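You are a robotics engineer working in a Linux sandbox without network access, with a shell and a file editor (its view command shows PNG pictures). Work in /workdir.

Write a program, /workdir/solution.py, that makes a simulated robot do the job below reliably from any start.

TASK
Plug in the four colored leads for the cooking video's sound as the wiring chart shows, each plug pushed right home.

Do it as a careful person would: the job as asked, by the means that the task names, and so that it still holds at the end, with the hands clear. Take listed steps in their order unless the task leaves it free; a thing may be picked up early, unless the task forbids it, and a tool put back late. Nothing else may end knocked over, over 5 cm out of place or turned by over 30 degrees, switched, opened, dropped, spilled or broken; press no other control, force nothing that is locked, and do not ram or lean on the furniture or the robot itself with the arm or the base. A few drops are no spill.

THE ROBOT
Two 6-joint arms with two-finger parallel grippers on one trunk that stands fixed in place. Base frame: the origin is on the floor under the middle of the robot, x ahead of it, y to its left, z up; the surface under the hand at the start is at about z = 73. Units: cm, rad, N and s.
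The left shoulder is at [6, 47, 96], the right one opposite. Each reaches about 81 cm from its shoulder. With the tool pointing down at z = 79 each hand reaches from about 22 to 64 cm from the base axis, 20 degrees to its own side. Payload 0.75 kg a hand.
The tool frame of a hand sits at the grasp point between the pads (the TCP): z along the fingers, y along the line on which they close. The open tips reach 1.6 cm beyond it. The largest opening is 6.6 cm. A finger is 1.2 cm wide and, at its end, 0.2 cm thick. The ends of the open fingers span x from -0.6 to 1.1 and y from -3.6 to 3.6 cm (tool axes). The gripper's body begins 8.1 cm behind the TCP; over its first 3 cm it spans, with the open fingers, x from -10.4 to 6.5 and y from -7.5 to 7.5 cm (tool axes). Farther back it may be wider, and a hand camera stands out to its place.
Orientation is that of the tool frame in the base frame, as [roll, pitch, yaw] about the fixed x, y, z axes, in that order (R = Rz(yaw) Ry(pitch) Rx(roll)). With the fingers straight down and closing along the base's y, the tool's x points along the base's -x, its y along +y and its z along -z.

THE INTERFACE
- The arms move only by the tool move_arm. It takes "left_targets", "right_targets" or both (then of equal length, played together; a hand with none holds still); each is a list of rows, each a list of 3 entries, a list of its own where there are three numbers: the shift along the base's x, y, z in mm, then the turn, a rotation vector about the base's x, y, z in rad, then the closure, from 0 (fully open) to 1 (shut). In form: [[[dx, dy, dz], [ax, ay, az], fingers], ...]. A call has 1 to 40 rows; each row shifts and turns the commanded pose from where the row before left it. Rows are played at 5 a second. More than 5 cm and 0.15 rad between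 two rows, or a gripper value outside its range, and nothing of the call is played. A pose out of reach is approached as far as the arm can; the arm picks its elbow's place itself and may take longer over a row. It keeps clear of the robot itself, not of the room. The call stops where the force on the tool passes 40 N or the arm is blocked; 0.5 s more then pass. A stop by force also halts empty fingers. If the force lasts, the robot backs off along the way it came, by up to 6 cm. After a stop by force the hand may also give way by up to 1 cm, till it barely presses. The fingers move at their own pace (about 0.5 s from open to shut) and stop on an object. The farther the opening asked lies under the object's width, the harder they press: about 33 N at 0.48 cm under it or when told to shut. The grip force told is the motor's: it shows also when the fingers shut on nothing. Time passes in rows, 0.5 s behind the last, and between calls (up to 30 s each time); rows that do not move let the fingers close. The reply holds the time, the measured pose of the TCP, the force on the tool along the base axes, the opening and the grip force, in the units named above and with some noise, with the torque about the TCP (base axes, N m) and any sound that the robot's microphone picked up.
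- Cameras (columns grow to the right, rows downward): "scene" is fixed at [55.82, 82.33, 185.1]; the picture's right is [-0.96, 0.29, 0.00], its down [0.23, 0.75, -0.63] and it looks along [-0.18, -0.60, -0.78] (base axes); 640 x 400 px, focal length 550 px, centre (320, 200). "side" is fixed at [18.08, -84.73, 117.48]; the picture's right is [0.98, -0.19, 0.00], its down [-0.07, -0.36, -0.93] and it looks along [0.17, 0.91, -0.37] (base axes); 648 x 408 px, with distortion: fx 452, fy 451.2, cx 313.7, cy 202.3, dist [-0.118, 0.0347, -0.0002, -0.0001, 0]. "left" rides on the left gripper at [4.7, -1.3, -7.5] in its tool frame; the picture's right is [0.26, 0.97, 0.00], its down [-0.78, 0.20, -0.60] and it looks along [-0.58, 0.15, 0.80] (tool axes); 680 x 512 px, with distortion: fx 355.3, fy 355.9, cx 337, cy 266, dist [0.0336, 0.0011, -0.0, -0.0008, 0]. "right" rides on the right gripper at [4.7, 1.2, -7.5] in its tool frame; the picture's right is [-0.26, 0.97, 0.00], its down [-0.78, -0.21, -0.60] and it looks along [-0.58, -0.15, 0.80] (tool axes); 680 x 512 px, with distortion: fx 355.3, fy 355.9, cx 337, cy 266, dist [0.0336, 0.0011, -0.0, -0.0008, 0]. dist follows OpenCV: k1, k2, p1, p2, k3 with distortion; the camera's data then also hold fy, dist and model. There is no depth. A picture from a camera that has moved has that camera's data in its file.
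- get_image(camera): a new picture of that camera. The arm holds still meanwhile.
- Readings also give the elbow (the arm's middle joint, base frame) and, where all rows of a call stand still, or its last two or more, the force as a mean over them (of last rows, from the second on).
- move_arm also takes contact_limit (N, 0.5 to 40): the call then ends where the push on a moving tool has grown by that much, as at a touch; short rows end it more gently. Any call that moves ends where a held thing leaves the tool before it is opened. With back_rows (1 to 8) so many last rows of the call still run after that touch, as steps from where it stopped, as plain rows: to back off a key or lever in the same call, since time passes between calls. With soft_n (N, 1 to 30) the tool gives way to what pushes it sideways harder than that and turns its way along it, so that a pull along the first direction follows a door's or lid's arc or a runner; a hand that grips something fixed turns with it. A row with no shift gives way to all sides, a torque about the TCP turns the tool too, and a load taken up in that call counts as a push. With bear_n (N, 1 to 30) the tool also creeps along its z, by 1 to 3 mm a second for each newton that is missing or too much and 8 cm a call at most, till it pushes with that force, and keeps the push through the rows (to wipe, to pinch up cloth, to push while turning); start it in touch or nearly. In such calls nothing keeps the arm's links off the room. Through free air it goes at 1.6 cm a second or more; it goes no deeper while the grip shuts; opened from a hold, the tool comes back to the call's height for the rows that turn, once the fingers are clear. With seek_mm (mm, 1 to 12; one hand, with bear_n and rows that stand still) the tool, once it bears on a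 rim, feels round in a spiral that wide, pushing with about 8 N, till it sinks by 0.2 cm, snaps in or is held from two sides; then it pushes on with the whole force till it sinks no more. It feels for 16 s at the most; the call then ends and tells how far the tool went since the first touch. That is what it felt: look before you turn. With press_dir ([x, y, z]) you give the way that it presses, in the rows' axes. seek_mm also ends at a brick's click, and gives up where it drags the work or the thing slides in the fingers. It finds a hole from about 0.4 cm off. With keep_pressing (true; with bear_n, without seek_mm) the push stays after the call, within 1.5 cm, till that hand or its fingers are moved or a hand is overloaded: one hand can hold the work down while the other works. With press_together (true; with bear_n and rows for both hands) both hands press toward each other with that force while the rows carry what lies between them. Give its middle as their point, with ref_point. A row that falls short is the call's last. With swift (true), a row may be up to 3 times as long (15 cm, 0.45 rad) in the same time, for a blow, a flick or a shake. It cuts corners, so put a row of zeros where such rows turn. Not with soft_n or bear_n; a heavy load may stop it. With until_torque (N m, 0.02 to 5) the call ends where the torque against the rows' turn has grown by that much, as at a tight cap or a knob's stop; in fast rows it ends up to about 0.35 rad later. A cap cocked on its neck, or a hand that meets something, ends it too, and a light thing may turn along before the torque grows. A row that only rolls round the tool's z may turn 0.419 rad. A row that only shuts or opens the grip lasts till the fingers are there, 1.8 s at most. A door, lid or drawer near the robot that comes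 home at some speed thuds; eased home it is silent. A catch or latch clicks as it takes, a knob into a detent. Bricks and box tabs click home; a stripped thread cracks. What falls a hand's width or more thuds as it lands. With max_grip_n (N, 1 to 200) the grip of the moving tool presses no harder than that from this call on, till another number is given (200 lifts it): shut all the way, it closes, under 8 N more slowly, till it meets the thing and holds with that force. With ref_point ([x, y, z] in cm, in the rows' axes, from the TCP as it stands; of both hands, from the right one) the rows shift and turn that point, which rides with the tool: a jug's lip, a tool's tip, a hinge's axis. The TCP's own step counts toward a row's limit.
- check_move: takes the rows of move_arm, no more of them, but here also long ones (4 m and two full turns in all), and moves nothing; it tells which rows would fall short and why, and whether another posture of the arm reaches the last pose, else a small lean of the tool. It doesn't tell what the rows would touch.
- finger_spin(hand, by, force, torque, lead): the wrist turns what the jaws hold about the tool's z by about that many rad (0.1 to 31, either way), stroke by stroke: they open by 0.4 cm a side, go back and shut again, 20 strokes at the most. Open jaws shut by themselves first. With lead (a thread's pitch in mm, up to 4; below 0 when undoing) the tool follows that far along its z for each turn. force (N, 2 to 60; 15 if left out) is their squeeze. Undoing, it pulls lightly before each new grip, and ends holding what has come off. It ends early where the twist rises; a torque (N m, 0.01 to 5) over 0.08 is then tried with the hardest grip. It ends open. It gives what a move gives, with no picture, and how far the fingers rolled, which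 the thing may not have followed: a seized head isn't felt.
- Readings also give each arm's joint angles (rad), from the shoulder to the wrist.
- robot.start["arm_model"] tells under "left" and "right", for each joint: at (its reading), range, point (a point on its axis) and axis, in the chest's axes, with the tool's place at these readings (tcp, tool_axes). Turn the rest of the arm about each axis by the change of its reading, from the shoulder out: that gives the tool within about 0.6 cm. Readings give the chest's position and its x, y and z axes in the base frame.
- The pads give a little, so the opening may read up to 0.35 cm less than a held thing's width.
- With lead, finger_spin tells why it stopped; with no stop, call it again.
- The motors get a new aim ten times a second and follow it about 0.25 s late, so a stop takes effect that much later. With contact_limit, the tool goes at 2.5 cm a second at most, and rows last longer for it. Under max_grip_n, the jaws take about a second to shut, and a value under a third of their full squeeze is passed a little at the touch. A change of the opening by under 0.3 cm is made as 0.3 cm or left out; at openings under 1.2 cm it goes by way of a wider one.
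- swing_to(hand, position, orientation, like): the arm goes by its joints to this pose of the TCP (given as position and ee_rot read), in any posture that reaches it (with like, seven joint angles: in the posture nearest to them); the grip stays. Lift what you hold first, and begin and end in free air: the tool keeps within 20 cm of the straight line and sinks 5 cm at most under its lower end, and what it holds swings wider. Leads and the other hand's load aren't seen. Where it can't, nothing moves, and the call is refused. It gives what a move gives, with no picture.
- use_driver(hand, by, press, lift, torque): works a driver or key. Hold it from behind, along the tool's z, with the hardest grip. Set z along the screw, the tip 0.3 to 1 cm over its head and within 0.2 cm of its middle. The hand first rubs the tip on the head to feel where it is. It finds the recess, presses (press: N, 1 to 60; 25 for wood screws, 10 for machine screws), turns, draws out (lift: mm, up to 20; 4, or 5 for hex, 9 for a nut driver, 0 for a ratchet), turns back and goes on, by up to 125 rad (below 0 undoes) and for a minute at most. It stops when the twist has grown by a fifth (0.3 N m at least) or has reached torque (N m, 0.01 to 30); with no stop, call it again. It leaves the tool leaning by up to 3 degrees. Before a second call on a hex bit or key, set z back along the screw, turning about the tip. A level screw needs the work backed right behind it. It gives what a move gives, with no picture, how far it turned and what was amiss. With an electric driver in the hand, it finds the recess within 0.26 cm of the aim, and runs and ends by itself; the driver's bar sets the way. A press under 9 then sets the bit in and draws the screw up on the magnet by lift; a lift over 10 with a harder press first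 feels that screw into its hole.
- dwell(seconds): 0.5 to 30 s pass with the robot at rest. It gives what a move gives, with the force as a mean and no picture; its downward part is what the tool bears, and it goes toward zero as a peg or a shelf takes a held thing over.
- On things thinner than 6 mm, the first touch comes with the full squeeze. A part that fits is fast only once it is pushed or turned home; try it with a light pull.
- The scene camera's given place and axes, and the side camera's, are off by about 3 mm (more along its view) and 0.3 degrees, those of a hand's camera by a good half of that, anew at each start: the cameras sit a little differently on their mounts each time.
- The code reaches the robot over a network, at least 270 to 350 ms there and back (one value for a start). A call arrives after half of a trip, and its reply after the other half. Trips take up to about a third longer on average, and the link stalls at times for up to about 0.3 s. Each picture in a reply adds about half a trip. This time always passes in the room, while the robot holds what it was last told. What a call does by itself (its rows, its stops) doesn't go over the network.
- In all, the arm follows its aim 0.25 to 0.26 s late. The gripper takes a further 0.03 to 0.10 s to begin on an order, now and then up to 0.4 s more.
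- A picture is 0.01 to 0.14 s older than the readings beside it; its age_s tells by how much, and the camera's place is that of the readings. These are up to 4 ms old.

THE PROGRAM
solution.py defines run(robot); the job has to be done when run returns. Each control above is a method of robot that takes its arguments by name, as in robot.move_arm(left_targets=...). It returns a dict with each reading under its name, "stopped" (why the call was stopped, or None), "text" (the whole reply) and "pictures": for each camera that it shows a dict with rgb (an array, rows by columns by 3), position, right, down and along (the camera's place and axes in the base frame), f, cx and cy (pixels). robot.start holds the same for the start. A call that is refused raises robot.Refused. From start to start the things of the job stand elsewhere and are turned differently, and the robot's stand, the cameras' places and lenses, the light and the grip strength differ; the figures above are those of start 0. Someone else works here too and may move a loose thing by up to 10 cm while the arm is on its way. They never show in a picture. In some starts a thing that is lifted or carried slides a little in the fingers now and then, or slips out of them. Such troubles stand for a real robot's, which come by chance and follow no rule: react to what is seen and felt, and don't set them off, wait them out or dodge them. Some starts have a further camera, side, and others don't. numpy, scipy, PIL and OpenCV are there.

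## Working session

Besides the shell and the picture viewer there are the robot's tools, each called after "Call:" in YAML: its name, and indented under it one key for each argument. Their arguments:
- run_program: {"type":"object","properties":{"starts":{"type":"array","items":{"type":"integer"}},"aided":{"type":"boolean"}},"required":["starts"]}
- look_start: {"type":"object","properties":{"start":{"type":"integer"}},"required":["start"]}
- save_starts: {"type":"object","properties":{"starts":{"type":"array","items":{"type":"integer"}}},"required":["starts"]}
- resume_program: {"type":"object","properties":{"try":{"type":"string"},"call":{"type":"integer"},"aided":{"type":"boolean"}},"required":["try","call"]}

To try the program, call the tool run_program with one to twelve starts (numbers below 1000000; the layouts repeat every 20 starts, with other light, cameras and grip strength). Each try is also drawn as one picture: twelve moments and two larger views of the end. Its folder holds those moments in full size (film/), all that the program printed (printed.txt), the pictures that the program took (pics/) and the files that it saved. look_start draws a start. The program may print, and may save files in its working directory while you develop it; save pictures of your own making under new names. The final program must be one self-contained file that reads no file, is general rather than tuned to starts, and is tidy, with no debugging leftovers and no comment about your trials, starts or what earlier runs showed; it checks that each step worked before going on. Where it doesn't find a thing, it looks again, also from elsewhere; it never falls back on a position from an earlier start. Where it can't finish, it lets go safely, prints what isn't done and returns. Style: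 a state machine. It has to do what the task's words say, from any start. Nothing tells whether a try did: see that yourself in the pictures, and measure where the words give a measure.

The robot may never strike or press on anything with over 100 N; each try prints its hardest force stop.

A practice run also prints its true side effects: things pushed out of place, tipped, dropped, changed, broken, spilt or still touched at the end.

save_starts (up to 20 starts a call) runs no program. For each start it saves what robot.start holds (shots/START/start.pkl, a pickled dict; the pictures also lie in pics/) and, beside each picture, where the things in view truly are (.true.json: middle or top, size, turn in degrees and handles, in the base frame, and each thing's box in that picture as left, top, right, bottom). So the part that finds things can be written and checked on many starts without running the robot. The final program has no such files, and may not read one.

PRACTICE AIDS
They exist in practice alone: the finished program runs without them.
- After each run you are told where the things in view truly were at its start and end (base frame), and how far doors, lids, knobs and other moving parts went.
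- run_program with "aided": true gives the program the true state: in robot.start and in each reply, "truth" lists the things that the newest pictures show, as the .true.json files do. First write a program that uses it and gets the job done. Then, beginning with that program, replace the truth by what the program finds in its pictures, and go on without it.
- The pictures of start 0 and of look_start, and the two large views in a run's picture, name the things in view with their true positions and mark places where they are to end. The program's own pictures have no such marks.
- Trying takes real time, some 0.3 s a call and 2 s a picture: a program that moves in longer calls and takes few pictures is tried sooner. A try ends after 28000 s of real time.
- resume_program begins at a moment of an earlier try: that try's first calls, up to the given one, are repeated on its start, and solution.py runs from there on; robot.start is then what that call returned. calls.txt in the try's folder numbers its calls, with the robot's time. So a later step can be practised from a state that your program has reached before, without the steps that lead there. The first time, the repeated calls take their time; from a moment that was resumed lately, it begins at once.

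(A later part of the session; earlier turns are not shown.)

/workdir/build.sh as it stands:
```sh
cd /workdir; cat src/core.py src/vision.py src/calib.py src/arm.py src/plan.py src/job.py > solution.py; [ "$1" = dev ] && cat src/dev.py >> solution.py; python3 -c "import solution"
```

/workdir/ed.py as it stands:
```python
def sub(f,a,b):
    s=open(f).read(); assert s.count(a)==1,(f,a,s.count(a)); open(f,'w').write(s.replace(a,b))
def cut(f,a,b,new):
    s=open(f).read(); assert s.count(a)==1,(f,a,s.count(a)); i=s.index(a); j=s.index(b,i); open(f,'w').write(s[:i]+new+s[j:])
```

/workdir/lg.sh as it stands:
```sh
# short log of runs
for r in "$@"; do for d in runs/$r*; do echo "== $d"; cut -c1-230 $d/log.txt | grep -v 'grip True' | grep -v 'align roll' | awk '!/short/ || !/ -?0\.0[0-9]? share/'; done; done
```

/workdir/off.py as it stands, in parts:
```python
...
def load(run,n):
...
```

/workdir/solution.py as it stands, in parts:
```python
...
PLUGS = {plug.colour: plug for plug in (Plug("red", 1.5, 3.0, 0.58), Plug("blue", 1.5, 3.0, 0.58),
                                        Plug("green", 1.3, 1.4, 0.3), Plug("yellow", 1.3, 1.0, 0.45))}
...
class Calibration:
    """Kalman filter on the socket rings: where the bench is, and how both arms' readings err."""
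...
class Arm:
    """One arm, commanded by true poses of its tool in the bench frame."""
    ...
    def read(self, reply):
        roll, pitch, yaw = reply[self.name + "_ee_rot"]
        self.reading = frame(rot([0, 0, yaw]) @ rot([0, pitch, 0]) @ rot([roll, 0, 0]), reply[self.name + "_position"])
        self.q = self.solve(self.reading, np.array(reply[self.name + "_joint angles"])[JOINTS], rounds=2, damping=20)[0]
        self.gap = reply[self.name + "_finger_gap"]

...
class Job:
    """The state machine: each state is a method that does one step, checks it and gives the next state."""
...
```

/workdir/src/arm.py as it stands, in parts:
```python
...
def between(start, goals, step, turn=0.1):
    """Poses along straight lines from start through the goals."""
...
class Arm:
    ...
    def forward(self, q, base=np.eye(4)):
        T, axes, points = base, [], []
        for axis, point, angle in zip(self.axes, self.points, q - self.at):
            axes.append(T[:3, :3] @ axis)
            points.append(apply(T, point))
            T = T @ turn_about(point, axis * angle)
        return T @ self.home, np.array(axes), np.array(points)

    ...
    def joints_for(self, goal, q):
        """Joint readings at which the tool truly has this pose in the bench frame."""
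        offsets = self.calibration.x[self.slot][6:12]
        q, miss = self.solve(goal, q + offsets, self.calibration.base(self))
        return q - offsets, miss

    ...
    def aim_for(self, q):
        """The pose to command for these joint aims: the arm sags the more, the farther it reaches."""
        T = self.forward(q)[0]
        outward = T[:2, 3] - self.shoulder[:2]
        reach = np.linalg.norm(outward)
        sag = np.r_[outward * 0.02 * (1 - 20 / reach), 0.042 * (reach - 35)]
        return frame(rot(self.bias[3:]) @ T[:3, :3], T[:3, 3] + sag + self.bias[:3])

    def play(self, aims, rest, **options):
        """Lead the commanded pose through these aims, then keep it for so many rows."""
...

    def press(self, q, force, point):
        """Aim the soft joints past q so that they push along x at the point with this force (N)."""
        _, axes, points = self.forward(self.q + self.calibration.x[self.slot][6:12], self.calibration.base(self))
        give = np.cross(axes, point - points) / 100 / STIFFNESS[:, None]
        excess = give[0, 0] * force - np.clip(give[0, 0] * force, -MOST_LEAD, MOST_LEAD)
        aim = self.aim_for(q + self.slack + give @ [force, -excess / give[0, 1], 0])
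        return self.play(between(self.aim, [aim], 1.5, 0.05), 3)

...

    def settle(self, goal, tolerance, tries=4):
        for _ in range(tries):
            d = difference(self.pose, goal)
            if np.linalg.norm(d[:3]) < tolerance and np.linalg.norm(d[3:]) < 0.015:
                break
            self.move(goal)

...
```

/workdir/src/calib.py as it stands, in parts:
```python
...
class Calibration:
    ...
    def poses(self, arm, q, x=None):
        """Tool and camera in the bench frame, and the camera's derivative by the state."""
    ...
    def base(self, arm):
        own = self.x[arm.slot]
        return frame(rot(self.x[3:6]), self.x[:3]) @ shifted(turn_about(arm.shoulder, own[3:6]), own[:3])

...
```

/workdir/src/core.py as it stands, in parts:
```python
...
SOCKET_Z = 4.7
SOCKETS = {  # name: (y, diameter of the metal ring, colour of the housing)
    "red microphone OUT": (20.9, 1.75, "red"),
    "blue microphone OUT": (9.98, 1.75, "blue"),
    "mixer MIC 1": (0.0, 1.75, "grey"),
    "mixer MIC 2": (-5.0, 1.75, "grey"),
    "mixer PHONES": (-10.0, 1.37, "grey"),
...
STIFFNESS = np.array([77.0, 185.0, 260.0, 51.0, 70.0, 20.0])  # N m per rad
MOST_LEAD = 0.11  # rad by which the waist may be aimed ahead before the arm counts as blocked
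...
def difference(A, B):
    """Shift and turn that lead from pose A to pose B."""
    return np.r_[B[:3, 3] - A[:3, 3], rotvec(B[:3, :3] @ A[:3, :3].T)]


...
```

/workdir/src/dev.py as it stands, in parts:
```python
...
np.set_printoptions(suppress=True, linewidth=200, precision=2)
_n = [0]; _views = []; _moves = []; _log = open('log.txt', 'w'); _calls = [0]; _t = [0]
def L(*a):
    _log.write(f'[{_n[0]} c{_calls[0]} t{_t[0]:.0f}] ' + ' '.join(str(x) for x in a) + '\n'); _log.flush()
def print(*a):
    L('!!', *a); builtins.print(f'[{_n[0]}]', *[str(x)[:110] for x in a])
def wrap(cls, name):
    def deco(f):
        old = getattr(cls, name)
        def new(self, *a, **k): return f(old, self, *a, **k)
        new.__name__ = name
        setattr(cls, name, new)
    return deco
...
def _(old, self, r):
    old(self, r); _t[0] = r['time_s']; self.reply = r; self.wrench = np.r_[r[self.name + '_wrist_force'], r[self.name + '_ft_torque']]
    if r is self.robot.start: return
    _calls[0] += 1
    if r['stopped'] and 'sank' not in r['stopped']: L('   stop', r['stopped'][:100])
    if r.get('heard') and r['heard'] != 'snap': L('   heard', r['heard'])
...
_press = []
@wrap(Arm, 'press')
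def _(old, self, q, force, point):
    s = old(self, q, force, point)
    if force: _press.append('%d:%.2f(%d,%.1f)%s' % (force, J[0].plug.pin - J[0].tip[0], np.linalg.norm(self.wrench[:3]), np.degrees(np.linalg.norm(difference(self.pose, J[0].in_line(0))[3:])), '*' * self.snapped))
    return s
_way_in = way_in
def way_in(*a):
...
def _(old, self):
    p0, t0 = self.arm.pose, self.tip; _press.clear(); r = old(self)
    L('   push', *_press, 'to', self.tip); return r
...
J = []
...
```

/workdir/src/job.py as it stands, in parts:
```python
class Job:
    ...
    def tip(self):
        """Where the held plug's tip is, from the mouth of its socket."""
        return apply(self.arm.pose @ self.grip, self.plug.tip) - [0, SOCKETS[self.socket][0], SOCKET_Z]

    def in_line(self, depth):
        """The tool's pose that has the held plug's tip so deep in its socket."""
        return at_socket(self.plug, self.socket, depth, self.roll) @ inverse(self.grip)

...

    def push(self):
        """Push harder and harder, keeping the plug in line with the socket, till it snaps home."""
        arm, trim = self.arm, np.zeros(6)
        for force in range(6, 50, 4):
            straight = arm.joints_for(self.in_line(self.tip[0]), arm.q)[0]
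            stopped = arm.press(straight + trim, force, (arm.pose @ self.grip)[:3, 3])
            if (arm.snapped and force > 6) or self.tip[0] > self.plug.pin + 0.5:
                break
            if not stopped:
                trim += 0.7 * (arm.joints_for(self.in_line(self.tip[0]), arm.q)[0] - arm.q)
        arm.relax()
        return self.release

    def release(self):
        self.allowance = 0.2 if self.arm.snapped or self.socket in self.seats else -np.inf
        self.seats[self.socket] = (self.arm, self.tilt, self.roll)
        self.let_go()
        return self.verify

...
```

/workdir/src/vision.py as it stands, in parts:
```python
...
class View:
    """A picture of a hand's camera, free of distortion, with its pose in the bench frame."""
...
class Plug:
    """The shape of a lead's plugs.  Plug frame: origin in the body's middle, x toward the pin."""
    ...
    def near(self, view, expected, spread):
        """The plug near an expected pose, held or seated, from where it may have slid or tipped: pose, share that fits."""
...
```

```bash
cd /workdir && sh lg.sh 015 | grep -E 'push|==|tilt|short|MISS' | cut -c1-200; grep -E 'align|grip T' runs/016_start6/log.txt | cut -c1-150 | head -24; python3 -c "
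import json;d=json.load(open('shots/0/pics/000_scene.true.json')) if __import__('os').path.exists('shots/0/pics/000_scene.true.json') else None;print(str(d)[:900])"; ls shots/0
```

```text
== runs/015_start0
[12 c27 t46] red microphone OUT left tilt 29 at [-17.   18.1   0.7] 4 
[15 c60 t96]    push from [ 1.99 -0.04 -0.13] 8:0.92(12) 14:0.89(15) 19:0.77(18) 24:0.59(19) 29:0.47(24) 34:0.31(27) 40:0.19(32) 46:0.04(37) to [ 3.    0.24 -0.04] turn [ 1.  -0.6  2.7]
[16 c64 t101]    short red microphone OUT 0.18 share 0.92
[16 c64 t101] mixer MIC 1 left tilt 35 at [-16.4  10.1   0.8] 4 
[17 c66 t108] mixer MIC 1 left tilt 8 at [-16.   10.7   0.7] -26 
[20 c94 t152]    push from [ 1.15 -0.04 -0.05] 8:1.19(9) 14:0.93(29) 19:0.35(27) 24:0.02(34)* to [ 2.99 -0.11  0.03] turn [-1.  -2.1 -2.2]
[21 c98 t156] blue microphone OUT left tilt 41 at [-11.7   0.6   0.8] 12 
[24 c127 t200]    push from [ 1.79  0.07 -0.04] 8:0.97(12) 14:0.81(17) 19:0.50(17) 24:0.19(21) 29:-0.08(25)* to [ 3.13 -0.08  0.  ] turn [ 0.1 -0.9 -2.7]
[25 c131 t204] mixer MIC 2 left tilt 29 at [-13.4  -8.5   0.8] 10 
[29 c155 t242]    MISS from [-0.26  0.12  0.02]
[30 c172 t268]    push from [ 1.26 -0.08 -0.12] 8:1.13(17) 14:0.96(28) 19:0.35(28) 24:-0.09(35)* to [ 3.09 -0.1  -0.09] turn [-0.1 -1.4 -1.6]
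[31 c177 t279] mixer LINE right tilt 29 at [ -7.4 -20.1   0.7] -22 
[32 c183 t290] mixer LINE right tilt 29 at [ -7.6 -20.3   0.7] -25 
[35 c208 t328]    push from [ 0.87  0.04 -0.03] 8:0.40(19) 14:-0.06(26)* to [ 1.47  0.06 -0.09] turn [ 0.3 -0.4  0.5]
[36 c212 t333] monitor AUDIO right tilt 29 at [-10.6 -27.4   0.7] -23 
[39 c238 t373]    push from [ 0.76 -0.01 -0.04] 8:0.50(17) 14:0.38(23) 19:-0.04(24)* to [ 1.47 -0.03 -0.01] turn [-0.2 -0.4  0.9]
[40 c242 t378] mixer POWER right tilt 29 at [-13.7 -41.6   0.6] -38 
[43 c264 t411]    MISS from [-0.26 -0.08 -0.01]
[44 c275 t426]    MISS from [-0.21 -0.05 -0.03]
[45 c285 t439]    MISS from [-0.35  0.13 -0.04]
[46 c303 t465]    push from [ 0.51  0.07 -0.05] 8:0.38(26) 14:-0.04(19)* to [ 1.08  0.05 -0.02] turn [ 0.2 -1.2  0.5]
[47 c307 t470] battery 12 V right tilt 29 at [-18.7 -47.9   0.6] -38 
[51 c331 t509]    MISS from [-0.25 -0.06 -0.08]
[52 c344 t527]    push from [0.62 0.01 0.04] 8:0.27(24) 14:-0.07(21)* to [1.1  0.02 0.04] turn [-0.4  0.   0.5]
[54 c351 t540]    short red microphone OUT 0.31 share 0.94
[54 c361 t556]    push from [ 2.7 -0.   0. ] 8:0.29(14) 14:0.23(18) 19:0.11(19)* to [2.9  0.03 0.01] turn [-0.2  0.3 -0.3]
[56 c367 t565]    short mixer MIC 1 0.12 share 0.91
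[65 c391 t612]    short mixer MIC 1 0.1 share 0.90
== runs/015_start6
[12 c27 t47] red microphone OUT left tilt 35 at [-13.   18.3   0.7] -7 
[15 c60 t102]    push from [ 1.64 -0.03 -0.1 ] 8:1.17(11) 14:1.10(17) 19:1.01(20) 24:0.93(23) 29:0.87(30) 34:0.74(37) 40:0.63(2) 46:0.34(2) to [ 2.74  0.14 -0.15] turn [ 0.1 -0.2  2.6]
[16 c64 t107]    short red microphone OUT 0.55 share 0.89
[16 c78 t131]    push from [ 2.5  -0.02  0.05] 8:0.50(11) 14:0.45(13) 19:0.40(16) 24:0.26(17) 29:0.22(21) 34:0.14(25) 40:-0.02(28)* to [3.06 0.15 0.27] turn [ 0.  -1.6  1. ]
[17 c82 t135] mixer MIC 1 left tilt 35 at [-14.   10.3   0.8] -8 
[18 c84 t142] mixer MIC 1 left tilt 15 at [-13.5  11.    0.7] -34 
[21 c117 t194]    push from [ 1.12  0.02 -0.04] 8:1.39(14) 14:1.06(25) 19:0.61(21) 24:-0.07(29)* to [ 3.07 -0.04  0.01] turn [-0.6 -2.7 -1.5]
[22 c121 t198] blue microphone OUT left tilt 41 at [-15.7   1.1   0.7] 15 
[28 c159 t260]    push from [ 0.43 -0.12 -0.29] 8:2.56(25) 14:1.52(12) 19:1.28(28) 24:1.02(31) 29:0.54(32) 34:0.33(1) 40:-0.26(2) 46:-0.54(2) to [ 3.56 -0.11  0.45] turn [-0.8 -2.4 -1.5]
[29 c163 t265]    short blue microphone OUT 0.28 share 0.51
[29 c174 t284]    push from [ 2.72  0.02 -0.04] 8:0.27(13) 14:0.24(17) 19:0.21(21) 24:0.00(23)* to [3.   0.06 0.01] turn [ 1.3 -0.4 -0.5]
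[30 c178 t288] mixer MIC 2 left tilt 29 at [-12.8  -6.1   0.8] 11 
[34 c208 t337]    push from [ 1.8  -0.05 -0.05] 8:0.88(15) 14:0.26(16) 19:-0.06(25)* to [ 3.06 -0.02 -0.07] turn [-0.2 -0.6 -0.6]
[35 c213 t348] mixer LINE right tilt 22 at [-12.4 -13.5   0.7] 33 
[38 c235 t383]    MISS from [-0.27 -0.01  0.03]
[39 c249 t403]    push from [ 0.86 -0.02 -0.06] 8:0.32(11) 14:-0.16(14)* to [ 1.53 -0.02 -0.02] turn [ 0.5 -0.8  0.8]
[40 c253 t409] monitor AUDIO right tilt 22 at [ -7.2 -19.4   0.7] 34 
[43 c278 t449]    push from [ 0.93  0.01 -0.07] 8:0.34(19) 14:-0.15(26)* to [ 1.53  0.02 -0.1 ] turn [ 0.2 -0.3  1.2]
[44 c282 t454] mixer POWER right tilt 35 at [ -8.6 -35.1   0.7] -11 
[47 c304 t487]    MISS from [-0.33  0.05 -0.08]
[48 c324 t514]    MISS from [-0.19 -0.09  0.07]
[49 c337 t533]    push from [ 0.46 -0.    0.01] 8:0.35(18) 14:-0.07(24)* to [ 1.05 -0.02 -0.03] turn [ 0.5 -0.7  0. ]
[50 c341 t537] battery 12 V right tilt 35 at [ -9.8 -43.1   0.7] -8 
[54 c366 t577]    push from [ 0.66 -0.03 -0.04] 8:-0.01(16)* to [ 1.09 -0.01 -0.06] turn [0.1 0.3 0.1]
[58 c377 t599]    short blue microphone OUT 0.11 share 0.72
[14 c37 t63]    grip True [ 0.13 -0.07  1.56] pitch -3.1 share 0.88 ring False gap 1.37
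[14 c38 t69]   align roll -36
[15 c41 t72]    grip True [0.1  0.01 1.67] pitch -5.8 share 0.87 ring True gap 1.37
[20 c111 t186]    grip True [0.25 0.09 1.67] pitch -0.9 share 0.89 ring False gap 1.41
[20 c112 t190]   align roll 0
[21 c115 t193]    grip True [0.29 0.11 1.71] pitch -1.0 share 0.88 ring True gap 1.37
[25 c167 t292]    grip True [0.16 0.1  1.71] pitch 0.0 share 0.58 ring True gap 1.37
[25 c168 t296]   align roll 0
[26 c170 t298]    grip True [0.17 0.09 1.69] pitch -0.1 share 0.78 ring True gap 1.37
[31 c231 t398]    grip True [-0.01  0.08  1.51] pitch -1.0 share 0.90 ring False gap 1.37
[31 c232 t402]   align roll -12
[32 c234 t403]    grip True [0.   0.09 1.44] pitch -0.5 share 0.88 ring True gap 1.37
[35 c271 t471]    grip True [ 0.05 -0.08  1.51] pitch -0.9 share 0.91 ring False gap 1.18
[35 c272 t475]   align roll 12
[36 c274 t476]    grip True [ 0.01 -0.08  1.53] pitch -1.4 share 0.88 ring True gap 1.18
[39 c299 t522]    grip True [-0.09 -0.07  1.55] pitch -1.3 share 0.89 ring False gap 1.18
[39 c300 t526]   align roll 0
[40 c303 t529]    grip True [-0.08 -0.06  1.57] pitch -1.7 share 0.88 ring True gap 1.18
[43 c326 t578]    grip True [ 0.12 -0.05  1.65] pitch -0.6 share 0.86 ring False gap 1.18
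[43 c327 t582]   align roll 0
[44 c329 t583]    grip True [ 0.15 -0.06  1.58] pitch -0.5 share 0.86 ring True gap 1.18
[48 c359 t641]    grip True [ 0.06 -0.05  1.53] pitch -0.8 share 0.86 ring False gap 1.18
[48 c360 t646]   align roll -12
[49 c363 t648]    grip True [ 0.07 -0.04  1.47] pitch -0.6 share 0.86 ring True gap 1.18
{'time_s': 0.0, 'things': [{'name': 'red lead', 'centre': [24.9, 27.4, 73.1], 'corners': [[20.1, 33.8, 72.9], [21.7, 19.8, 73.1], [33.9, 23.9, 73.7], [33.4, 31.9, 73.7]], 'top_z': 73.7, 'box': [336, 261, 409, 328]}, {'name': 'red plug', 'centre': [36.7, 32.1, 73.7], 'size': [1.5, 1.5, 7.0], 'yaw': -86.0, 'tilt': 90, 'foot_top_z': [73.0, 74.5], 'box': [320, 318, 350, 331]}, {'name': 'red plug', 'centre': [37.2, 24.1, 73.7], 'size': [1.5, 1.5, 7.0], 'yaw': -86.0, 'tilt': 90, 'foot_top_z': [73.0, 74.5], 'box': [308, 288, 337, 301]}, {'name': 'blue lead', 'centre': [29.2, 7.8, 73.4], 'corners': [[24.6, 0.7, 73.3], [30.2, -0.8, 73.6], [38.8, 14.1, 73.7], [26.7, 15.5, 73.2]], 'top_z': 73.8, 'box': [300, 201, 359, 262]}, {'name': 'blue plug', 'centre': [42.0, 14.8, 73.7], 'size': [1.5, 1.5, 7.0], 'yaw': -77.0, 'tilt': 90, 'foot_top_z': [73.0, 74.5], 'box': [277, 259, 304, 274]}, {'name': 'blue 
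pics
start.pkl
```

```bash
cd /workdir && sed -n '178,186p' runs/016_start6/calls.txt | cut -c1-220; cat >> src/dev.py <<'EOF'
_states = {}
def _snapshot(job):
    d = {k: v for k, v in job.__dict__.items() if k not in ('view', 'calibration', 'arms', 'arm', 'plug', 'seats')}
    return pickle.dumps((d, job.calibration.__dict__, [{k: v for k, v in a.__dict__.items() if k not in ('robot', 'calibration', 'reply')} for a in job.arms],
                         job.arm and job.arms.index(job.arm), job.plug and job.plug.colour, {s: (job.arms.index(v[0]),) + tuple(v[1:]) for s, v in job.seats.items()}))
def _restore(robot, blob):
    d, c, arms, arm, plug, seats = pickle.loads(blob)
    job = Job.__new__(Job); job.__dict__.update(d); job.calibration = Calibration(); job.calibration.__dict__.update(c); job.arms = []
    for a in arms:
        b = Arm.__new__(Arm); b.__dict__.update(a); b.robot, b.calibration = robot, job.calibration; job.arms.append(b)
    job.arm = job.arms[arm]; job.plug = PLUGS[plug]; job.seats = {s: (job.arms[v[0]],) + tuple(v[1:]) for s, v in seats.items()}
    return job
for _name in ('choose', 'approach', 'carry', 'align', 'enter', 'push', 'verify', 'recover'):
    @wrap(Job, _name)
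    def _(old, self, name=_name):
        _states[_calls[0], name] = _snapshot(self); pickle.dump(_states, open('states.pkl', 'wb')); return old(self)
EOF
cat > res.py <<'EOF'
"""python3 res.py RUN CALL STATE [exp]: dev build that resumes from a saved state"""
import sys,pickle,glob,os
run=glob.glob('runs/'+sys.argv[1]+'*')[0]; st=pickle.load(open(run+'/states.pkl','rb'))
if len(sys.argv)<3: print(run,[k for k in st]); sys.exit()
key=(int(sys.argv[2]),sys.argv[3]); os.system('sh build.sh dev')
s=f"\ndef run(robot):\n    job=_restore(robot,{st[key]!r}); _calls[0]={key[0]}\n"
if len(sys.argv)>4: s+="    J.append(job); experiment(job)\n"+open(f'src/{sys.argv[4]}.py').read()
else: s+=f"    job.survey=job.{key[1]}; job.run()\n"
open('solution.py','a').write(s); os.system('python3 -c "import solution"')
EOF
sh build.sh dev
```

```text
178 309.7 s move_arm
179 311.1 s move_arm
180 312.4 s move_arm
181 317.6 s move_arm
182 319.3 s move_arm
183 321.1 s move_arm
184 322.7 s move_arm
185 324.4 s move_arm
186 326.1 s move_arm
```

Call:
run_program:
  starts: [6]

```text
start 6: the program ran to its end; ended at 679 s after 367 calls; force stops 13, the hardest at 40 N; side effects: none; picture: runs/017_start6/film.png
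truly, at the start (base frame, cm): red lead middle [28.2, 24.8, 73.3]; red plug middle [40.7, 27.1, 73.7], turned -98.0 degrees; red plug middle [39.6, 19.2, 73.7], turned -98.0 degrees; blue lead middle [27.8, 4.0, 73.3]; blue plug middle [38.0, 10.4, 73.7], turned -74.0 degrees; blue plug middle [40.9, 3.0, 73.7], turned -79.0 degrees; green lead middle [33.8, -13.6, 73.3]; green plug middle [40.5, -4.3, 73.6], turned -57.0 degrees; green plug middle [45.6, -10.3, 73.6], turned -55.0 degrees; yellow lead middle [32.5, -28.3, 73.3]; yellow plug middle [44.1, -26.1, 73.6], turned -101.0 degrees; yellow plug middle [42.9, -34.0, 73.6], turned -99.0 degrees; first mixer knob middle [57.0, 7.8, 81.4], turned to 0.0 degrees (shut 0.0, open 270.0); second mixer knob middle [57.0, 3.9, 81.4], turned to 0.0 degrees (shut 0.0, open 270.0); mixer phones knob middle [57.1, -0.1, 81.4], turned to 0.0 degrees (shut 0.0, open 270.0); mixer line knob middle [57.1, -4.1, 81.4], turned to 0.0 degrees (shut 0.0, open 270.0)
truly, at the end (base frame, cm): red lead middle [40.6, 19.2, 74.7]; red plug middle [52.3, 30.0, 77.6], turned -90.0 degrees; red plug middle [52.3, 9.0, 77.6], turned -90.0 degrees; blue lead middle [40.2, 11.6, 74.9]; blue plug middle [52.2, 19.0, 77.6], turned -90.0 degrees; blue plug middle [52.1, 4.0, 77.6], turned -90.0 degrees; green lead middle [42.4, -7.6, 75.5]; green plug middle [51.5, -6.0, 77.6], turned -90.0 degrees; green plug middle [51.5, -20.3, 77.6], turned -91.0 degrees; yellow lead middle [40.7, -22.0, 75.1]; yellow plug middle [51.3, -11.0, 77.6], turned -90.0 degrees; yellow plug middle [51.3, -34.7, 77.6], turned -89.0 degrees; bean jar middle [30.6, -52.5, 78.2], turned -107.0 degrees; bean jar middle [30.6, -61.5, 78.2], turned -90.0 degrees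; bean jar middle [30.6, -70.5, 78.2], turned -73.0 degrees; vented sprouter lid middle [47.8, 61.2, 74.5], turned 1.0 degrees
truly, parts that move: first mixer knob turns from 0 (shut) to 270 (open) degrees: 0 at the start, 0 to 0 on the way, 0 at the end; second mixer knob turns from 0 (shut) to 270 (open) degrees: 0 at the start, 0 to 0 on the way, 0 at the end; mixer phones knob turns from 0 (shut) to 270 (open) degrees: 0 at the start, 0 to 0 on the way, 0 at the end; mixer line knob turns from 0 (shut) to 270 (open) degrees: 0 at the start, 0 to 0 on the way, 0 at the end
[16] regrip red microphone OUT
[22] regrip mixer MIC 1
[27] regrip blue microphone OUT
```

```bash
cd /workdir && sh lg.sh 017 | grep -E 'push|seek|short|MISS' | cut -c1-220; python3 - <<'EOF'
import pickle
print([k for k in pickle.load(open('/workdir/runs/017_start6/states.pkl','rb')) if k[1] in('enter','push')])
EOF
```

```text
[15 c47 t86]    seek from [-0.23 -0.09 -0.05] to [ 1.72 -0.2  -0.29] calls 1
[15 c59 t108]    push 6:1.16(26,0.8) 10:1.17(18,0.7) 14:1.17(18,0.6) 18:0.90(16,0.5) 22:0.89(24,0.7) 26:0.81(24,0.2) 30:0.77(27,0.2) 34:0.74(35,0.5) 38:0.60(34,0.5) 42:0.59(4,0.3) 46:0.59(3,0.4) to [ 2.45 -0.08 -0.18]
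[16 c63 t113]    short red microphone OUT 0.9 share 0.88
[16 c76 t136]    push 6:0.89(13,0.3) 10:0.87(16,0.2) 14:0.87(17,0.3) 18:0.43(14,1.0) 22:0.22(22,0.2) 26:-0.12(20,0.5)* to [3.19 0.17 0.15]
[21 c106 t190]    seek from [-0.26  0.07 -0.09] to [ 1.82 -0.13 -0.22] calls 1
[21 c118 t214]    push 6:1.16(9,1.0) 10:1.14(10,0.2) 14:1.15(12,0.1) 18:1.15(16,0.3) 22:0.94(18,0.9) 26:0.91(36,0.5) 30:0.90(2,0.1) 34:0.89(3,0.1) 38:0.90(4,0.1) 42:0.89(2,0.3) 46:0.78(2,0.5) to [ 2.21 -0.07 -0.1 ]
[22 c122 t218]    short mixer MIC 1 0.9 share 0.93
[22 c136 t242]    push 6:0.82(7,0.4) 10:0.81(15,0.3) 14:0.80(23,0.4) 18:0.79(18,0.3) 22:0.65(26,0.5) 26:0.20(25,0.8) 30:-0.09(4,0.6)* to [ 3.08 -0.07  0.04]
[26 c159 t283]    seek from [-0.22 -0.08 -0.07] to [ 2.03  0.13 -0.21] calls 1
[26 c171 t303]    push 6:0.93(10,1.3) 10:0.92(14,0.3) 14:0.91(15,0.5) 18:0.88(17,0.5) 22:0.83(19,0.5) 26:0.68(21,0.1) 30:0.66(27,0.2) 34:0.63(28,0.3) 38:0.54(32,0.2) 42:0.49(36,0.3) 46:0.50(1,0.4) to [ 2.51  0.13 -0.09]
[27 c175 t308]    short blue microphone OUT 0.63 share 0.91
[27 c193 t339]    push 6:0.64(6,0.1) 10:0.64(10,0.3) 14:0.62(15,0.2) 18:0.58(14,0.1) 22:0.53(18,0.6) 26:0.45(20,0.2) 30:0.35(22,0.1) 34:0.32(29,0.1) 38:0.28(33,0.2) 42:0.11(35,0.2) 46:-0.06(36,0.3)* to [3.09 0.09 0.01]
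[32 c219 t383]    seek from [-0.35 -0.   -0.03] to [ 1.93 -0.03 -0.15] calls 1
[32 c230 t404]    push 6:0.93(5,0.3) 10:0.88(11,0.4) 14:0.79(18,0.3) 18:0.75(20,0.3) 22:0.54(28,0.1) 26:0.31(36,0.3) 30:0.29(1,0.3) 34:0.17(3,0.3) 38:0.00(3,0.5) 42:-0.08(1,0.5)* to [ 3.07 -0.05 -0.08]
[33 c234 t408]    short mixer MIC 2 0.12 share 0.90
[36 c254 t449]    seek from [-0.32 -0.06  0.11] to [ 1.51  0.03 -0.15] calls 1
[36 c257 t455]    push 6:-0.17(11,1.3)* 10:-0.18(12,0.7)* to [ 1.51  0.01 -0.14]
[40 c281 t507]    seek from [-0.25 -0.   -0.01] to [ 1.54  0.01 -0.16] calls 1
[40 c284 t512]    push 6:-0.18(17,0.7)* 10:-0.19(20,0.4)* to [ 1.55 -0.01 -0.2 ]
[44 c313 t569]    seek from [-0.24  0.12  0.04] to [ 0.83  0.04 -0.05] calls 1
[44 c316 t574]    push 6:-0.04(8,0.8)* 10:-0.09(12,0.4)* to [ 1.03  0.03 -0.07]
[49 c341 t622]    seek from [-0.35 -0.09 -0.05] to [ 0.93 -0.03 -0.07] calls 1
[49 c344 t628]    push 6:-0.13(19,0.7)* 10:-0.12(23,0.5)* to [ 1.12 -0.07 -0.09]
[54 c357 t653]    short mixer MIC 2 0.1 share 0.89
[(46, 'enter'), (47, 'push'), (69, 'push'), (105, 'enter'), (106, 'push'), (128, 'push'), (158, 'enter'), (159, 'push'), (181, 'push'), (218, 'enter'), (219, 'push'), (253, 'enter'), (254, 'push'), (280, 'enter'), (281, 'push'), (312, 'enter'), (313, 'push'), (340, 'enter'), (341, 'push')]
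```

```bash
cd /workdir && cat > src/e1.py <<'EOF'

def wrench_press(arm, q, W, point, rest=2):
    _, axes, points = arm.forward(arm.q + arm.calibration.x[arm.slot][6:12], arm.calibration.base(arm))
    lead = (np.cross(axes, point - points) @ W[:3] / 100 + axes @ W[3:]) / STIFFNESS
    return arm.play(between(arm.aim, [arm.aim_for(q + arm.slack + lead)], 1.5, 0.05), rest), lead
def report(job, tag, pic=True):
    arm = job.arm; s = ''
    d = difference(job.in_line(job.plug.pin), arm.pose)
    if pic:
        r = arm.robot.get_image(camera=arm.name); p = r['pictures'][arm.name]
        view = View(p, arm.mount, arm.gap); view.q = arm.q; view.tool, view.pose, _ = job.calibration.poses(arm, arm.q)
        pose, share = job.plug.near(view, view.tool @ job.grip, Plug.HELD)
        g = difference(view.tool @ job.grip, pose)
        t = [t for t in r['truth'] if t['name'] == job.plug.colour + ' plug' and t['centre'][2] > 76 and abs(t['centre'][1] + job.calibration.x[1] - SOCKETS[job.socket][0]) < 3] if 'truth' in r else []
        s = f'slid {g[:3]} {np.degrees(g[4]):.1f} true ' + ' '.join(f"{t['centre']} {t['yaw']} {t['tilt']}" for t in t)
    L(tag, 'tool', d[:3], np.degrees(d[3:]).round(1), 'F', arm.wrench[:3].round(), arm.wrench[3:].round(1), '*' * arm.snapped, s)
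def experiment(job):
    arm = job.arm; arm.read(arm.robot.start)
    report(job, 'start')
    for W in [(0,0,0,0,0,0),(10,0,0,0,0,0),(18,0,0,0,0,0),(22,0,0,0,0,0),(22,5,0,0,0,0),(22,-5,0,0,0,0),(22,0,5,0,0,0),(22,0,-5,0,0,0),(22,0,0,0,0,.5),(22,0,0,0,0,-.5),(22,0,0,0,.5,0),(22,0,0,0,-.5,0),(22,0,0,0,0,0)]:
        straight = arm.joints_for(job.in_line(job.tip[0]), arm.q)[0]
        st, lead = wrench_press(arm, straight, np.array(W, float), (arm.pose @ job.grip)[:3, 3])
        report(job, str(W))
    L(lead, arm.q, arm.slack)
EOF
python3 res.py 017 159 push e1
```

```text
(no output)
```

Call:
resume_program:
  try: "017_start6"
  call: 159
  aided: true

```text
start 6: the program ran to its end; ended at 318 s after 27 calls; force stops 8, the hardest at 40 N; side effects: av blue lead a is still touched; picture: runs/018_start6/film.png
truly, at the start (base frame, cm): red lead middle [28.2, 24.8, 73.3]; red plug middle [40.7, 27.1, 73.7], turned -98.0 degrees; red plug middle [39.6, 19.2, 73.7], turned -98.0 degrees; blue lead middle [27.8, 4.0, 73.3]; blue plug middle [38.0, 10.4, 73.7], turned -74.0 degrees; blue plug middle [40.9, 3.0, 73.7], turned -79.0 degrees; green lead middle [33.8, -13.6, 73.3]; green plug middle [40.5, -4.3, 73.6], turned -57.0 degrees; green plug middle [45.6, -10.3, 73.6], turned -55.0 degrees; yellow lead middle [32.5, -28.3, 73.3]; yellow plug middle [44.1, -26.1, 73.6], turned -101.0 degrees; yellow plug middle [42.9, -34.0, 73.6], turned -99.0 degrees; first mixer knob middle [57.0, 7.8, 81.4], turned to 0.0 degrees (shut 0.0, open 270.0); second mixer knob middle [57.0, 3.9, 81.4], turned to 0.0 degrees (shut 0.0, open 270.0); mixer phones knob middle [57.1, -0.1, 81.4], turned to 0.0 degrees (shut 0.0, open 270.0); mixer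 line knob middle [57.1, -4.1, 81.4], turned to 0.0 degrees (shut 0.0, open 270.0)
truly, at the end (base frame, cm): red lead middle [40.6, 19.2, 74.7]; red plug middle [52.3, 30.0, 77.6], turned -90.0 degrees; red plug middle [52.3, 9.0, 77.6], turned -90.0 degrees; blue lead middle [35.2, 14.6, 74.1]; blue plug middle [52.3, 19.0, 77.6], turned -90.0 degrees; blue plug middle [41.2, 2.8, 73.7], turned -121.0 degrees; green lead middle [33.8, -13.6, 73.3]; green plug middle [40.5, -4.3, 73.6], turned -57.0 degrees; green plug middle [45.6, -10.3, 73.6], turned -55.0 degrees; yellow lead middle [32.5, -28.3, 73.3]; yellow plug middle [44.1, -26.1, 73.6], turned -101.0 degrees; yellow plug middle [42.9, -34.0, 73.6], turned -99.0 degrees; first mixer knob middle [57.0, 7.8, 81.4], turned to 0.0 degrees (shut 0.0, open 270.0); second mixer knob middle [57.0, 3.9, 81.4], turned to 0.0 degrees (shut 0.0, open 270.0); mixer phones knob middle [57.1, -0.1, 81.4], turned to 0.0 degrees (shut 0.0, open 270.0); mixer line knob middle [57.1, -4.1, 81.4], turned to 0.0 degrees (shut 0.0, open 270.0)
truly, parts that move: first mixer knob turns from 0 (shut) to 270 (open) degrees: 0 at the start, 0 to 0 on the way, 0 at the end; second mixer knob turns from 0 (shut) to 270 (open) degrees: 0 at the start, 0 to 0 on the way, 0 at the end; mixer phones knob turns from 0 (shut) to 270 (open) degrees: 0 at the start, 0 to 0 on the way, 0 at the end; mixer line knob turns from 0 (shut) to 270 (open) degrees: 0 at the start, 0 to 0 on the way, 0 at the end
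```

```bash
cd /workdir && cut -c1-220 runs/018_start6/log.txt | sed 's/stop stopped in/ST/' | cut -d']' -f2-
```

```text
 start tool [-0.95  0.07 -0.13] [0.2 0.9 0.5] F [-1.  1.  2.] [-0.1 -0.2  0. ]  slid [-0.03 -0.01  0.01] -1.3 true [51.1, 19.0, 77.6] -90.0 90
 (0, 0, 0, 0, 0, 0) tool [-0.94  0.01 -0.18] [-0.6  0.2  1.3] F [-4. -0.  4.] [-0.1  0.2 -0.1]  slid [-0.06 -0.02  0.02] -1.2 true [51.1, 19.0, 77.6] -89.0 90
 (10, 0, 0, 0, 0, 0) tool [-0.93  0.02 -0.19] [-0.4  0.1  1.2] F [-16.   3.   3.] [-0.1  0.1 -0.1]  slid [-0.05 -0.01  0.02] -1.2 true [51.1, 19.0, 77.6] -89.0 90
 (18, 0, 0, 0, 0, 0) tool [-0.84  0.06 -0.18] [-0.3  0.1  0.8] F [-20.   2.   1.] [-0.   0.3  0. ]  slid [-0.05 -0.01  0.02] -1.3 true [51.2, 19.0, 77.6] -90.0 91
 (22, 0, 0, 0, 0, 0) tool [-0.77  0.08 -0.18] [-0.1  0.   0.5] F [-25.   2.   1.] [0.1 0.3 0.1]  slid [-0.09 -0.02  0.03] -1.3 true [51.3, 19.0, 77.6] -90.0 91
 (22, 5, 0, 0, 0, 0) tool [-0.58  0.15 -0.14] [0.1 0.  0.5] F [-20.  -7.  -2.] [ 0.1  0.3 -0.1]  slid [ 0.05  0.01 -0.02] -1.2 true [51.5, 19.1, 77.6] -91.0 90
 (22, -5, 0, 0, 0, 0) tool [-0.5   0.1  -0.16] [-0.2  0.   0.8] F [-20.   5.  -1.] [0.1 0.3 0.2]  slid [ 0.01  0.   -0.01] -0.9 true [51.6, 19.0, 77.6] -90.0 90
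 (22, 0, 5, 0, 0, 0) tool [-0.38  0.1  -0.1 ] [-0.2  0.   0.5] F [-23.   2.  -4.] [-0.1  0.4 -0.1]  slid [ 0.01  0.   -0.02] -0.4 true [51.7, 19.0, 77.6] -90.0 90
 (22, 0, -5, 0, 0, 0) tool [-0.19  0.15 -0.14] [ 0.  -0.6  0.5] F [-20.  -0.   7.] [-0.   0.1 -0.1]  slid [ 0.04  0.01 -0.03] -0.2 true [51.9, 19.1, 77.6] -91.0 90
 (22, 0, 0, 0, 0, 0.5) tool [-0.14  0.07 -0.1 ] [-0.7 -0.2  1.4] F [-22.  -1.   1.] [ 0.   0.2 -0.1]  slid [ 0.02  0.01 -0.03] -0.0 true [51.9, 19.0, 77.6] -90.0 90
 (22, 0, 0, 0, 0, -0.5) tool [-0.04  0.14 -0.11] [ 0.5 -0.2  0. ] F [-24.   2.   1.] [-0.   0.1  0.2]  slid [-0.01  0.   -0.02] 0.0 true [52.0, 19.0, 77.6] -91.0 89
 (22, 0, 0, 0, 0.5, 0) tool [ 0.06  0.12 -0.11] [ 0.2 -0.3  0.1] F [-20.  -1.   1.] [ 0.2  0.1 -0. ]  slid [-0.    0.   -0.02] -0.1 true [52.1, 19.0, 77.6] -91.0 90
 (22, 0, 0, 0, -0.5, 0) tool [ 0.12  0.09 -0.08] [-0.  -0.1  0.6] F [-22.   2.   0.] [-0.1  0.3 -0.2] * slid [ 0.02  0.   -0.03] -0.1 true [52.2, 19.0, 77.6] -90.0 89
 (22, 0, 0, 0, 0, 0) tool [ 0.19  0.11 -0.09] [ 0.1 -0.2  0.4] F [-21.   2.   1.] [-0.1  0.3 -0.1] * slid [ 0.02  0.01 -0.03] -0.1 true [52.3, 19.0, 77.6] -90.0 89
 [-0.08 -0.02 -0.02 -0.03  0.01 -0.  ] [ 0.73  0.63  1.8  -1.28  0.47  1.9 ] [-0.    0.01 -0.01 -0.    0.    0.  ]
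```

```bash
cd /workdir && python3 - <<'EOF'
from ed import *
cut('src/arm.py','    def press(self','    def settle(','''    def press(self, goal, point, force, rocking=0.0):
        """Aim the soft joints past the goal so that they push along x at the point (N), rocking round sideways."""
        q = self.joints_for(goal, self.q)[0]
        _, axes, points = self.forward(self.q + self.calibration.x[self.slot][6:12], self.calibration.base(self))
        give = np.cross(axes, point - points) / 100 / STIFFNESS[:, None]
        aims = []
        for angle in np.arange(8 if rocking else 0) * np.pi / 4:
            aims.append([force, rocking * np.sin(angle), rocking * np.cos(angle)])
        aims = np.array(aims + [[force, 0.0, 0.0]])
        leads = aims @ give[0]
        aims[:, 1] -= (leads - np.clip(leads, -MOST_LEAD, MOST_LEAD)) / give[0, 1]
        return self.play(between(self.aim, [self.aim_for(q + self.slack + give @ aim) for aim in aims], 1.5, 0.06), 2)

    def relax(self):
        self.press(self.pose, self.pose[:3, 3], 0)

''')
cut('src/job.py','    def push(self','    def release(','''    def push(self):
        """Push in line with the socket, harder whenever the plug stalls, till it has snapped in and goes no farther."""
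        arm, force = self.arm, 6 + 2 * self.plug.pin
        for _ in range(14):
            depth, snapped = self.tip[0], arm.snapped
            stopped = arm.press(self.in_line(depth), [depth / 2, SOCKETS[self.socket][0], SOCKET_Z], force, 0.2 * force)
            stalled = self.tip[0] < depth + 0.12
            if (snapped and stalled) or self.tip[0] > self.plug.pin + 0.6:
                break
            force += -2 if stopped else 3 * (self.tip[0] < depth + 0.25)
        arm.relax()
        return self.release

''')
cut('src/dev.py',"@wrap(Arm, 'press')",'_way_in =','''@wrap(Arm, 'press')
def _(old, self, goal, point, force, rocking=0):
    s = old(self, goal, point, force, rocking)
    if force: _press.append('%d:%.2f(%d,%.1f)%s' % (force, J[0].plug.pin - J[0].tip[0], np.linalg.norm(self.wrench[:3]), np.degrees(np.linalg.norm(difference(self.pose, J[0].in_line(0))[3:])), '*' * self.snapped + 'S' * bool(s)))
    return s
''')
sub('src/dev.py',"'sank' not in r['stopped']:","'sank' not in r['stopped'] and not (_inpush[0] and '40 N' in r['stopped']):")
sub('src/dev.py',"_press.clear(); r = old(self)","_press.clear(); _inpush[0] = 1; r = old(self); _inpush[0] = 0")
sub('src/dev.py',"_t = [0]\n","_t = [0]; _inpush = [0]\n")
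EOF
sh build.sh dev
```

```text
(no output)
```

Call:
run_program:
  starts: [6,9]

```text
start 6: the program ran to its end; ended at 657 s after 314 calls; force stops 3, the hardest at 40 N; side effects: none; picture: runs/019_start6/film.png
truly, at the start (base frame, cm): red lead middle [28.2, 24.8, 73.3]; red plug middle [40.7, 27.1, 73.7], turned -98.0 degrees; red plug middle [39.6, 19.2, 73.7], turned -98.0 degrees; blue lead middle [27.8, 4.0, 73.3]; blue plug middle [38.0, 10.4, 73.7], turned -74.0 degrees; blue plug middle [40.9, 3.0, 73.7], turned -79.0 degrees; green lead middle [33.8, -13.6, 73.3]; green plug middle [40.5, -4.3, 73.6], turned -57.0 degrees; green plug middle [45.6, -10.3, 73.6], turned -55.0 degrees; yellow lead middle [32.5, -28.3, 73.3]; yellow plug middle [44.1, -26.1, 73.6], turned -101.0 degrees; yellow plug middle [42.9, -34.0, 73.6], turned -99.0 degrees; first mixer knob middle [57.0, 7.8, 81.4], turned to 0.0 degrees (shut 0.0, open 270.0); second mixer knob middle [57.0, 3.9, 81.4], turned to 0.0 degrees (shut 0.0, open 270.0); mixer phones knob middle [57.1, -0.1, 81.4], turned to 0.0 degrees (shut 0.0, open 270.0); mixer line knob middle [57.1, -4.1, 81.4], turned to 0.0 degrees (shut 0.0, open 270.0)
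truly, at the end (base frame, cm): red lead middle [40.7, 19.2, 74.6]; red plug middle [52.3, 30.0, 77.6], turned -90.0 degrees; red plug middle [52.3, 9.0, 77.6], turned -90.0 degrees; blue lead middle [40.3, 11.6, 74.8]; blue plug middle [52.3, 19.0, 77.6], turned -90.0 degrees; blue plug middle [52.3, 4.0, 77.6], turned -90.0 degrees; green lead middle [42.2, -7.8, 75.5]; green plug middle [51.5, -6.0, 77.6], turned -90.0 degrees; green plug middle [51.5, -20.3, 77.6], turned -90.0 degrees; yellow lead middle [40.7, -22.2, 75.2]; yellow plug middle [51.3, -11.0, 77.6], turned -90.0 degrees; yellow plug middle [51.3, -34.8, 77.6], turned -88.0 degrees; bean jar middle [30.6, -52.5, 78.2], turned -107.0 degrees; bean jar middle [30.6, -61.5, 78.2], turned -90.0 degrees; bean jar middle [30.6, -70.5, 78.2], turned -73.0 degrees; vented sprouter lid middle [47.8, 61.2, 74.5], turned 1.0 degrees
truly, parts that move: first mixer knob turns from 0 (shut) to 270 (open) degrees: 0 at the start, 0 to 0 on the way, 0 at the end; second mixer knob turns from 0 (shut) to 270 (open) degrees: 0 at the start, 0 to 0 on the way, 0 at the end; mixer phones knob turns from 0 (shut) to 270 (open) degrees: 0 at the start, 0 to 0 on the way, 0 at the end; mixer line knob turns from 0 (shut) to 270 (open) degrees: 0 at the start, 0 to 0 on the way, 0 at the end
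[32] mixer MIC 2: the plug is not seen in the socket

start 9: the program ran to its end; ended at 580 s after 286 calls; force stops 3, the hardest at 40 N; side effects: none; picture: runs/019_start9/film.png
truly, at the start (base frame, cm): red lead middle [30.5, 23.8, 73.3]; red plug middle [43.0, 26.4, 73.7], turned -97.0 degrees; red plug middle [42.0, 18.4, 73.7], turned -97.0 degrees; blue lead middle [34.5, 2.3, 73.4]; blue plug middle [46.7, 6.3, 73.7], turned -90.0 degrees; blue plug middle [46.7, -1.8, 73.8], turned -92.0 degrees; green lead middle [34.4, -6.2, 73.3]; green plug middle [46.3, -6.3, 73.6], turned -110.0 degrees; green plug middle [43.8, -13.9, 73.6], turned -108.0 degrees; yellow lead middle [34.7, -33.7, 73.3]; yellow plug middle [42.1, -24.6, 73.6], turned -59.0 degrees; yellow plug middle [46.3, -31.5, 73.6], turned -59.0 degrees; first mixer knob middle [57.0, 7.8, 81.4], turned to 0.0 degrees (shut 0.0, open 270.0); second mixer knob middle [57.0, 3.8, 81.4], turned to 0.0 degrees (shut 0.0, open 270.0); mixer phones knob middle [57.0, -0.1, 81.4], turned to 0.0 degrees (shut 0.0, open 270.0); mixer line knob middle [57.0, -4.1, 81.4], turned to 0.0 degrees (shut 0.0, open 270.0)
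truly, at the end (base frame, cm): red lead middle [41.2, 19.5, 74.5]; red plug middle [52.3, 30.0, 77.6], turned -90.0 degrees; red plug middle [52.3, 9.0, 77.6], turned -90.0 degrees; blue lead middle [40.3, 11.8, 74.8]; blue plug middle [52.3, 19.0, 77.6], turned -90.0 degrees; blue plug middle [52.2, 4.0, 77.6], turned -90.0 degrees; green lead middle [40.3, -12.9, 74.9]; green plug middle [51.4, -6.0, 77.6], turned -90.0 degrees; green plug middle [51.5, -20.3, 77.6], turned -90.0 degrees; yellow lead middle [40.7, -22.8, 75.0]; yellow plug middle [51.3, -11.0, 77.6], turned -89.0 degrees; yellow plug middle [51.3, -34.7, 77.6], turned -90.0 degrees; bean jar middle [30.6, -52.5, 78.2], turned -107.0 degrees; bean jar middle [30.6, -61.5, 78.2], turned -90.0 degrees; bean jar middle [30.6, -70.5, 78.2], turned -73.0 degrees; vented sprouter lid middle [47.8, 61.2, 74.5], turned 1.0 degrees
truly, parts that move: first mixer knob turns from 0 (shut) to 270 (open) degrees: 0 at the start, 0 to 0 on the way, 0 at the end; second mixer knob turns from 0 (shut) to 270 (open) degrees: 0 at the start, 0 to 0 on the way, 0 at the end; mixer phones knob turns from 0 (shut) to 270 (open) degrees: 0 at the start, 0 to 0 on the way, 0 at the end; mixer line knob turns from 0 (shut) to 270 (open) degrees: 0 at the start, 0 to 0 on the way, 0 at the end
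```

```bash
cd /workdir && sh lg.sh 019 | cut -c1-250 | grep -v seek
```

```text
== runs/019_start6
[12 c27 t48] red microphone OUT left tilt 35 at [-13.   18.2   0.8] -8 
[15 c47 t101]    stop stopped in row 1 (left hand): the force on the tool changed by as much as was asked; the commanded p
[15 c50 t109]    push 12:-0.33(19,1.0)* 15:-0.35(27,1.0)* to [ 3.34 -0.14 -0.29]
[16 c54 t114] mixer MIC 1 left tilt 35 at [-14.   10.3   0.8] -8 
[17 c56 t122] mixer MIC 1 left tilt 15 at [-13.5  11.1   0.7] -34 
[20 c86 t189]    push 12:1.03(15,0.6) 15:1.04(31,0.5) 18:0.97(31,0.5) 21:0.92(4,0.5)S 19:0.89(30,0.4) 22:0.25(30,0.9) 22:0.17(5,0.5)S 20:-0.14(20,0.5)* 20:-0.11(4,0.4)*S to [ 3.1  -0.02 -0.07]
[21 c90 t193] blue microphone OUT left tilt 41 at [-15.7   1.2   0.7] 15 
[22 c92 t198]    way in (1, np.True_)
[24 c118 t255]    push 12:0.92(13,0.6) 15:0.88(15,0.8) 18:0.70(18,0.7) 21:0.43(20,0.6) 21:0.27(18,0.5) 24:-0.10(18,0.5)* 24:-0.22(25,0.7)* to [ 3.19  0.17 -0.18]
[25 c122 t259] mixer MIC 2 left tilt 29 at [-13.   -6.1   0.8] 11 
[29 c144 t311]    stop stopped in row 1 (left hand): the force on the tool changed by as much as was asked; the commanded p
[29 c148 t324]    push 12:2.10(12,0.7) 15:1.95(19,0.8) 18:-0.88(10,2.2) to [3.82 1.7  0.97]
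[30 c152 t328]    short mixer MIC 2 None share 0.09
[31 c154 t331]    short mixer MIC 2 None share 0.12
[32 c156 t334]    short mixer MIC 2 None share 0.05
[32 c156 t334] !! mixer MIC 2: the plug is not seen in the socket
[33 c159 t339] mixer MIC 2 left tilt 29 at [-5.3 -5.4  0.8] -25 
[36 c183 t388]    push 12:0.52(12,0.4) 12:0.19(13,0.4) 12:-0.10(18,0.4)* 12:-0.10(22,0.7)* to [ 3.08 -0.01 -0.1 ]
[37 c188 t399] mixer LINE right tilt 22 at [-12.4 -13.4   0.7] 29 
[40 c210 t443]    push 8:-0.17(12,0.8)* 8:-0.17(23,1.4)* to [ 1.54  0.01 -0.2 ]
[41 c214 t448] monitor AUDIO right tilt 22 at [ -7.3 -19.4   0.7] 33 
[44 c238 t496]    push 8:0.03(11,0.3) 8:-0.13(18,0.2)* 11:-0.16(25,0.3)* to [ 1.53  0.01 -0.12]
[45 c242 t501] mixer POWER right tilt 35 at [ -8.6 -35.1   0.7] -11 
[48 c263 t548]    push 8:-0.08(14,0.7)* to [ 1.03  0.   -0.03]
[49 c267 t553] battery 12 V right tilt 35 at [ -9.8 -43.1   0.7] -8 
[53 c291 t604]    push 8:-0.18(17,0.7)* 11:-0.19(26,0.8)* to [ 1.19 -0.11 -0.11]
[62 c314 t657] end dict_values([0, 0, 0, 1, 0, 0, 0, 0])
== runs/019_start9
[12 c27 t48] red microphone OUT left tilt 41 at [-10.7  17.5   0.8] -8 
[15 c54 t101]    push 12:0.92(28,1.3) 15:0.82(32,1.3) 18:0.57(27,1.3) 18:0.36(28,1.1) 21:-0.28(23,1.2)* 21:-0.23(4,1.6)*S to [ 3.26  0.16 -0.06]
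[16 c58 t106] mixer MIC 1 left tilt 35 at [-11.7   9.5   1. ] -7 
[19 c84 t161]    push 12:0.68(11,0.7) 12:0.56(12,0.7) 15:0.39(16,0.7) 18:0.23(20,0.8) 21:-0.08(20,0.7)* 21:-0.11(20,0.7)* to [ 3.01  0.01 -0.06]
[20 c88 t166] blue microphone OUT left tilt 41 at [-7.1 -2.7  0.9] 0 
[23 c114 t221]    push 12:0.96(17,0.6) 15:0.92(24,0.9) 18:0.84(25,0.8) 21:0.37(18,0.8) 21:-0.11(19,0.9)* 21:-0.19(30,0.8)* to [ 3.14  0.12 -0.01]
[24 c118 t227] mixer MIC 2 left tilt 35 at [ -7.  -10.8   0.8] -2 
[28 c150 t302]    push 12:1.15(13,0.6) 15:1.03(16,0.8) 18:0.95(17,0.6) 21:0.87(26,0.8) 24:0.57(27,1.0) 24:0.43(25,0.8) 27:0.49(1,1.2)S 25:0.05(29,1.0) 25:0.08(3,1.2)*S 23:-0.00(30,1.0)* to [ 2.96 -0.02 -0.06]
[29 c155 t312] mixer LINE right tilt 29 at [ -6.6 -15.3   0.8] -20 
[32 c176 t359]    push 8:0.07(21,1.4)* to [ 1.32  0.04 -0.16]
[33 c180 t364] monitor AUDIO right tilt 29 at [ -9.2 -23.    0.8] -17 
[36 c204 t412]    push 8:0.03(13,1.1) 8:0.00(17,0.8)* 11:-0.14(19,0.7)* 14:-0.15(23,0.6)* to [ 1.54  0.   -0.09]
[37 c208 t419] mixer POWER right tilt 15 at [-10.6 -33.6   0.7] 31 
[40 c235 t466]    push 8:-0.02(9,0.6)* to [ 1.    0.04 -0.02]
[41 c239 t471] battery 12 V right tilt 15 at [ -6.4 -40.4   0.7] 31 
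[45 c263 t529]    push 8:-0.09(17,1.1)* 11:-0.11(24,1.0)* to [ 1.08 -0.04 -0.1 ]
[51 c279 t564]    short mixer LINE 0.12 share 0.90
[54 c286 t579] end dict_values([0, 0, 0, 0, 0, 0, 0, 0])
```

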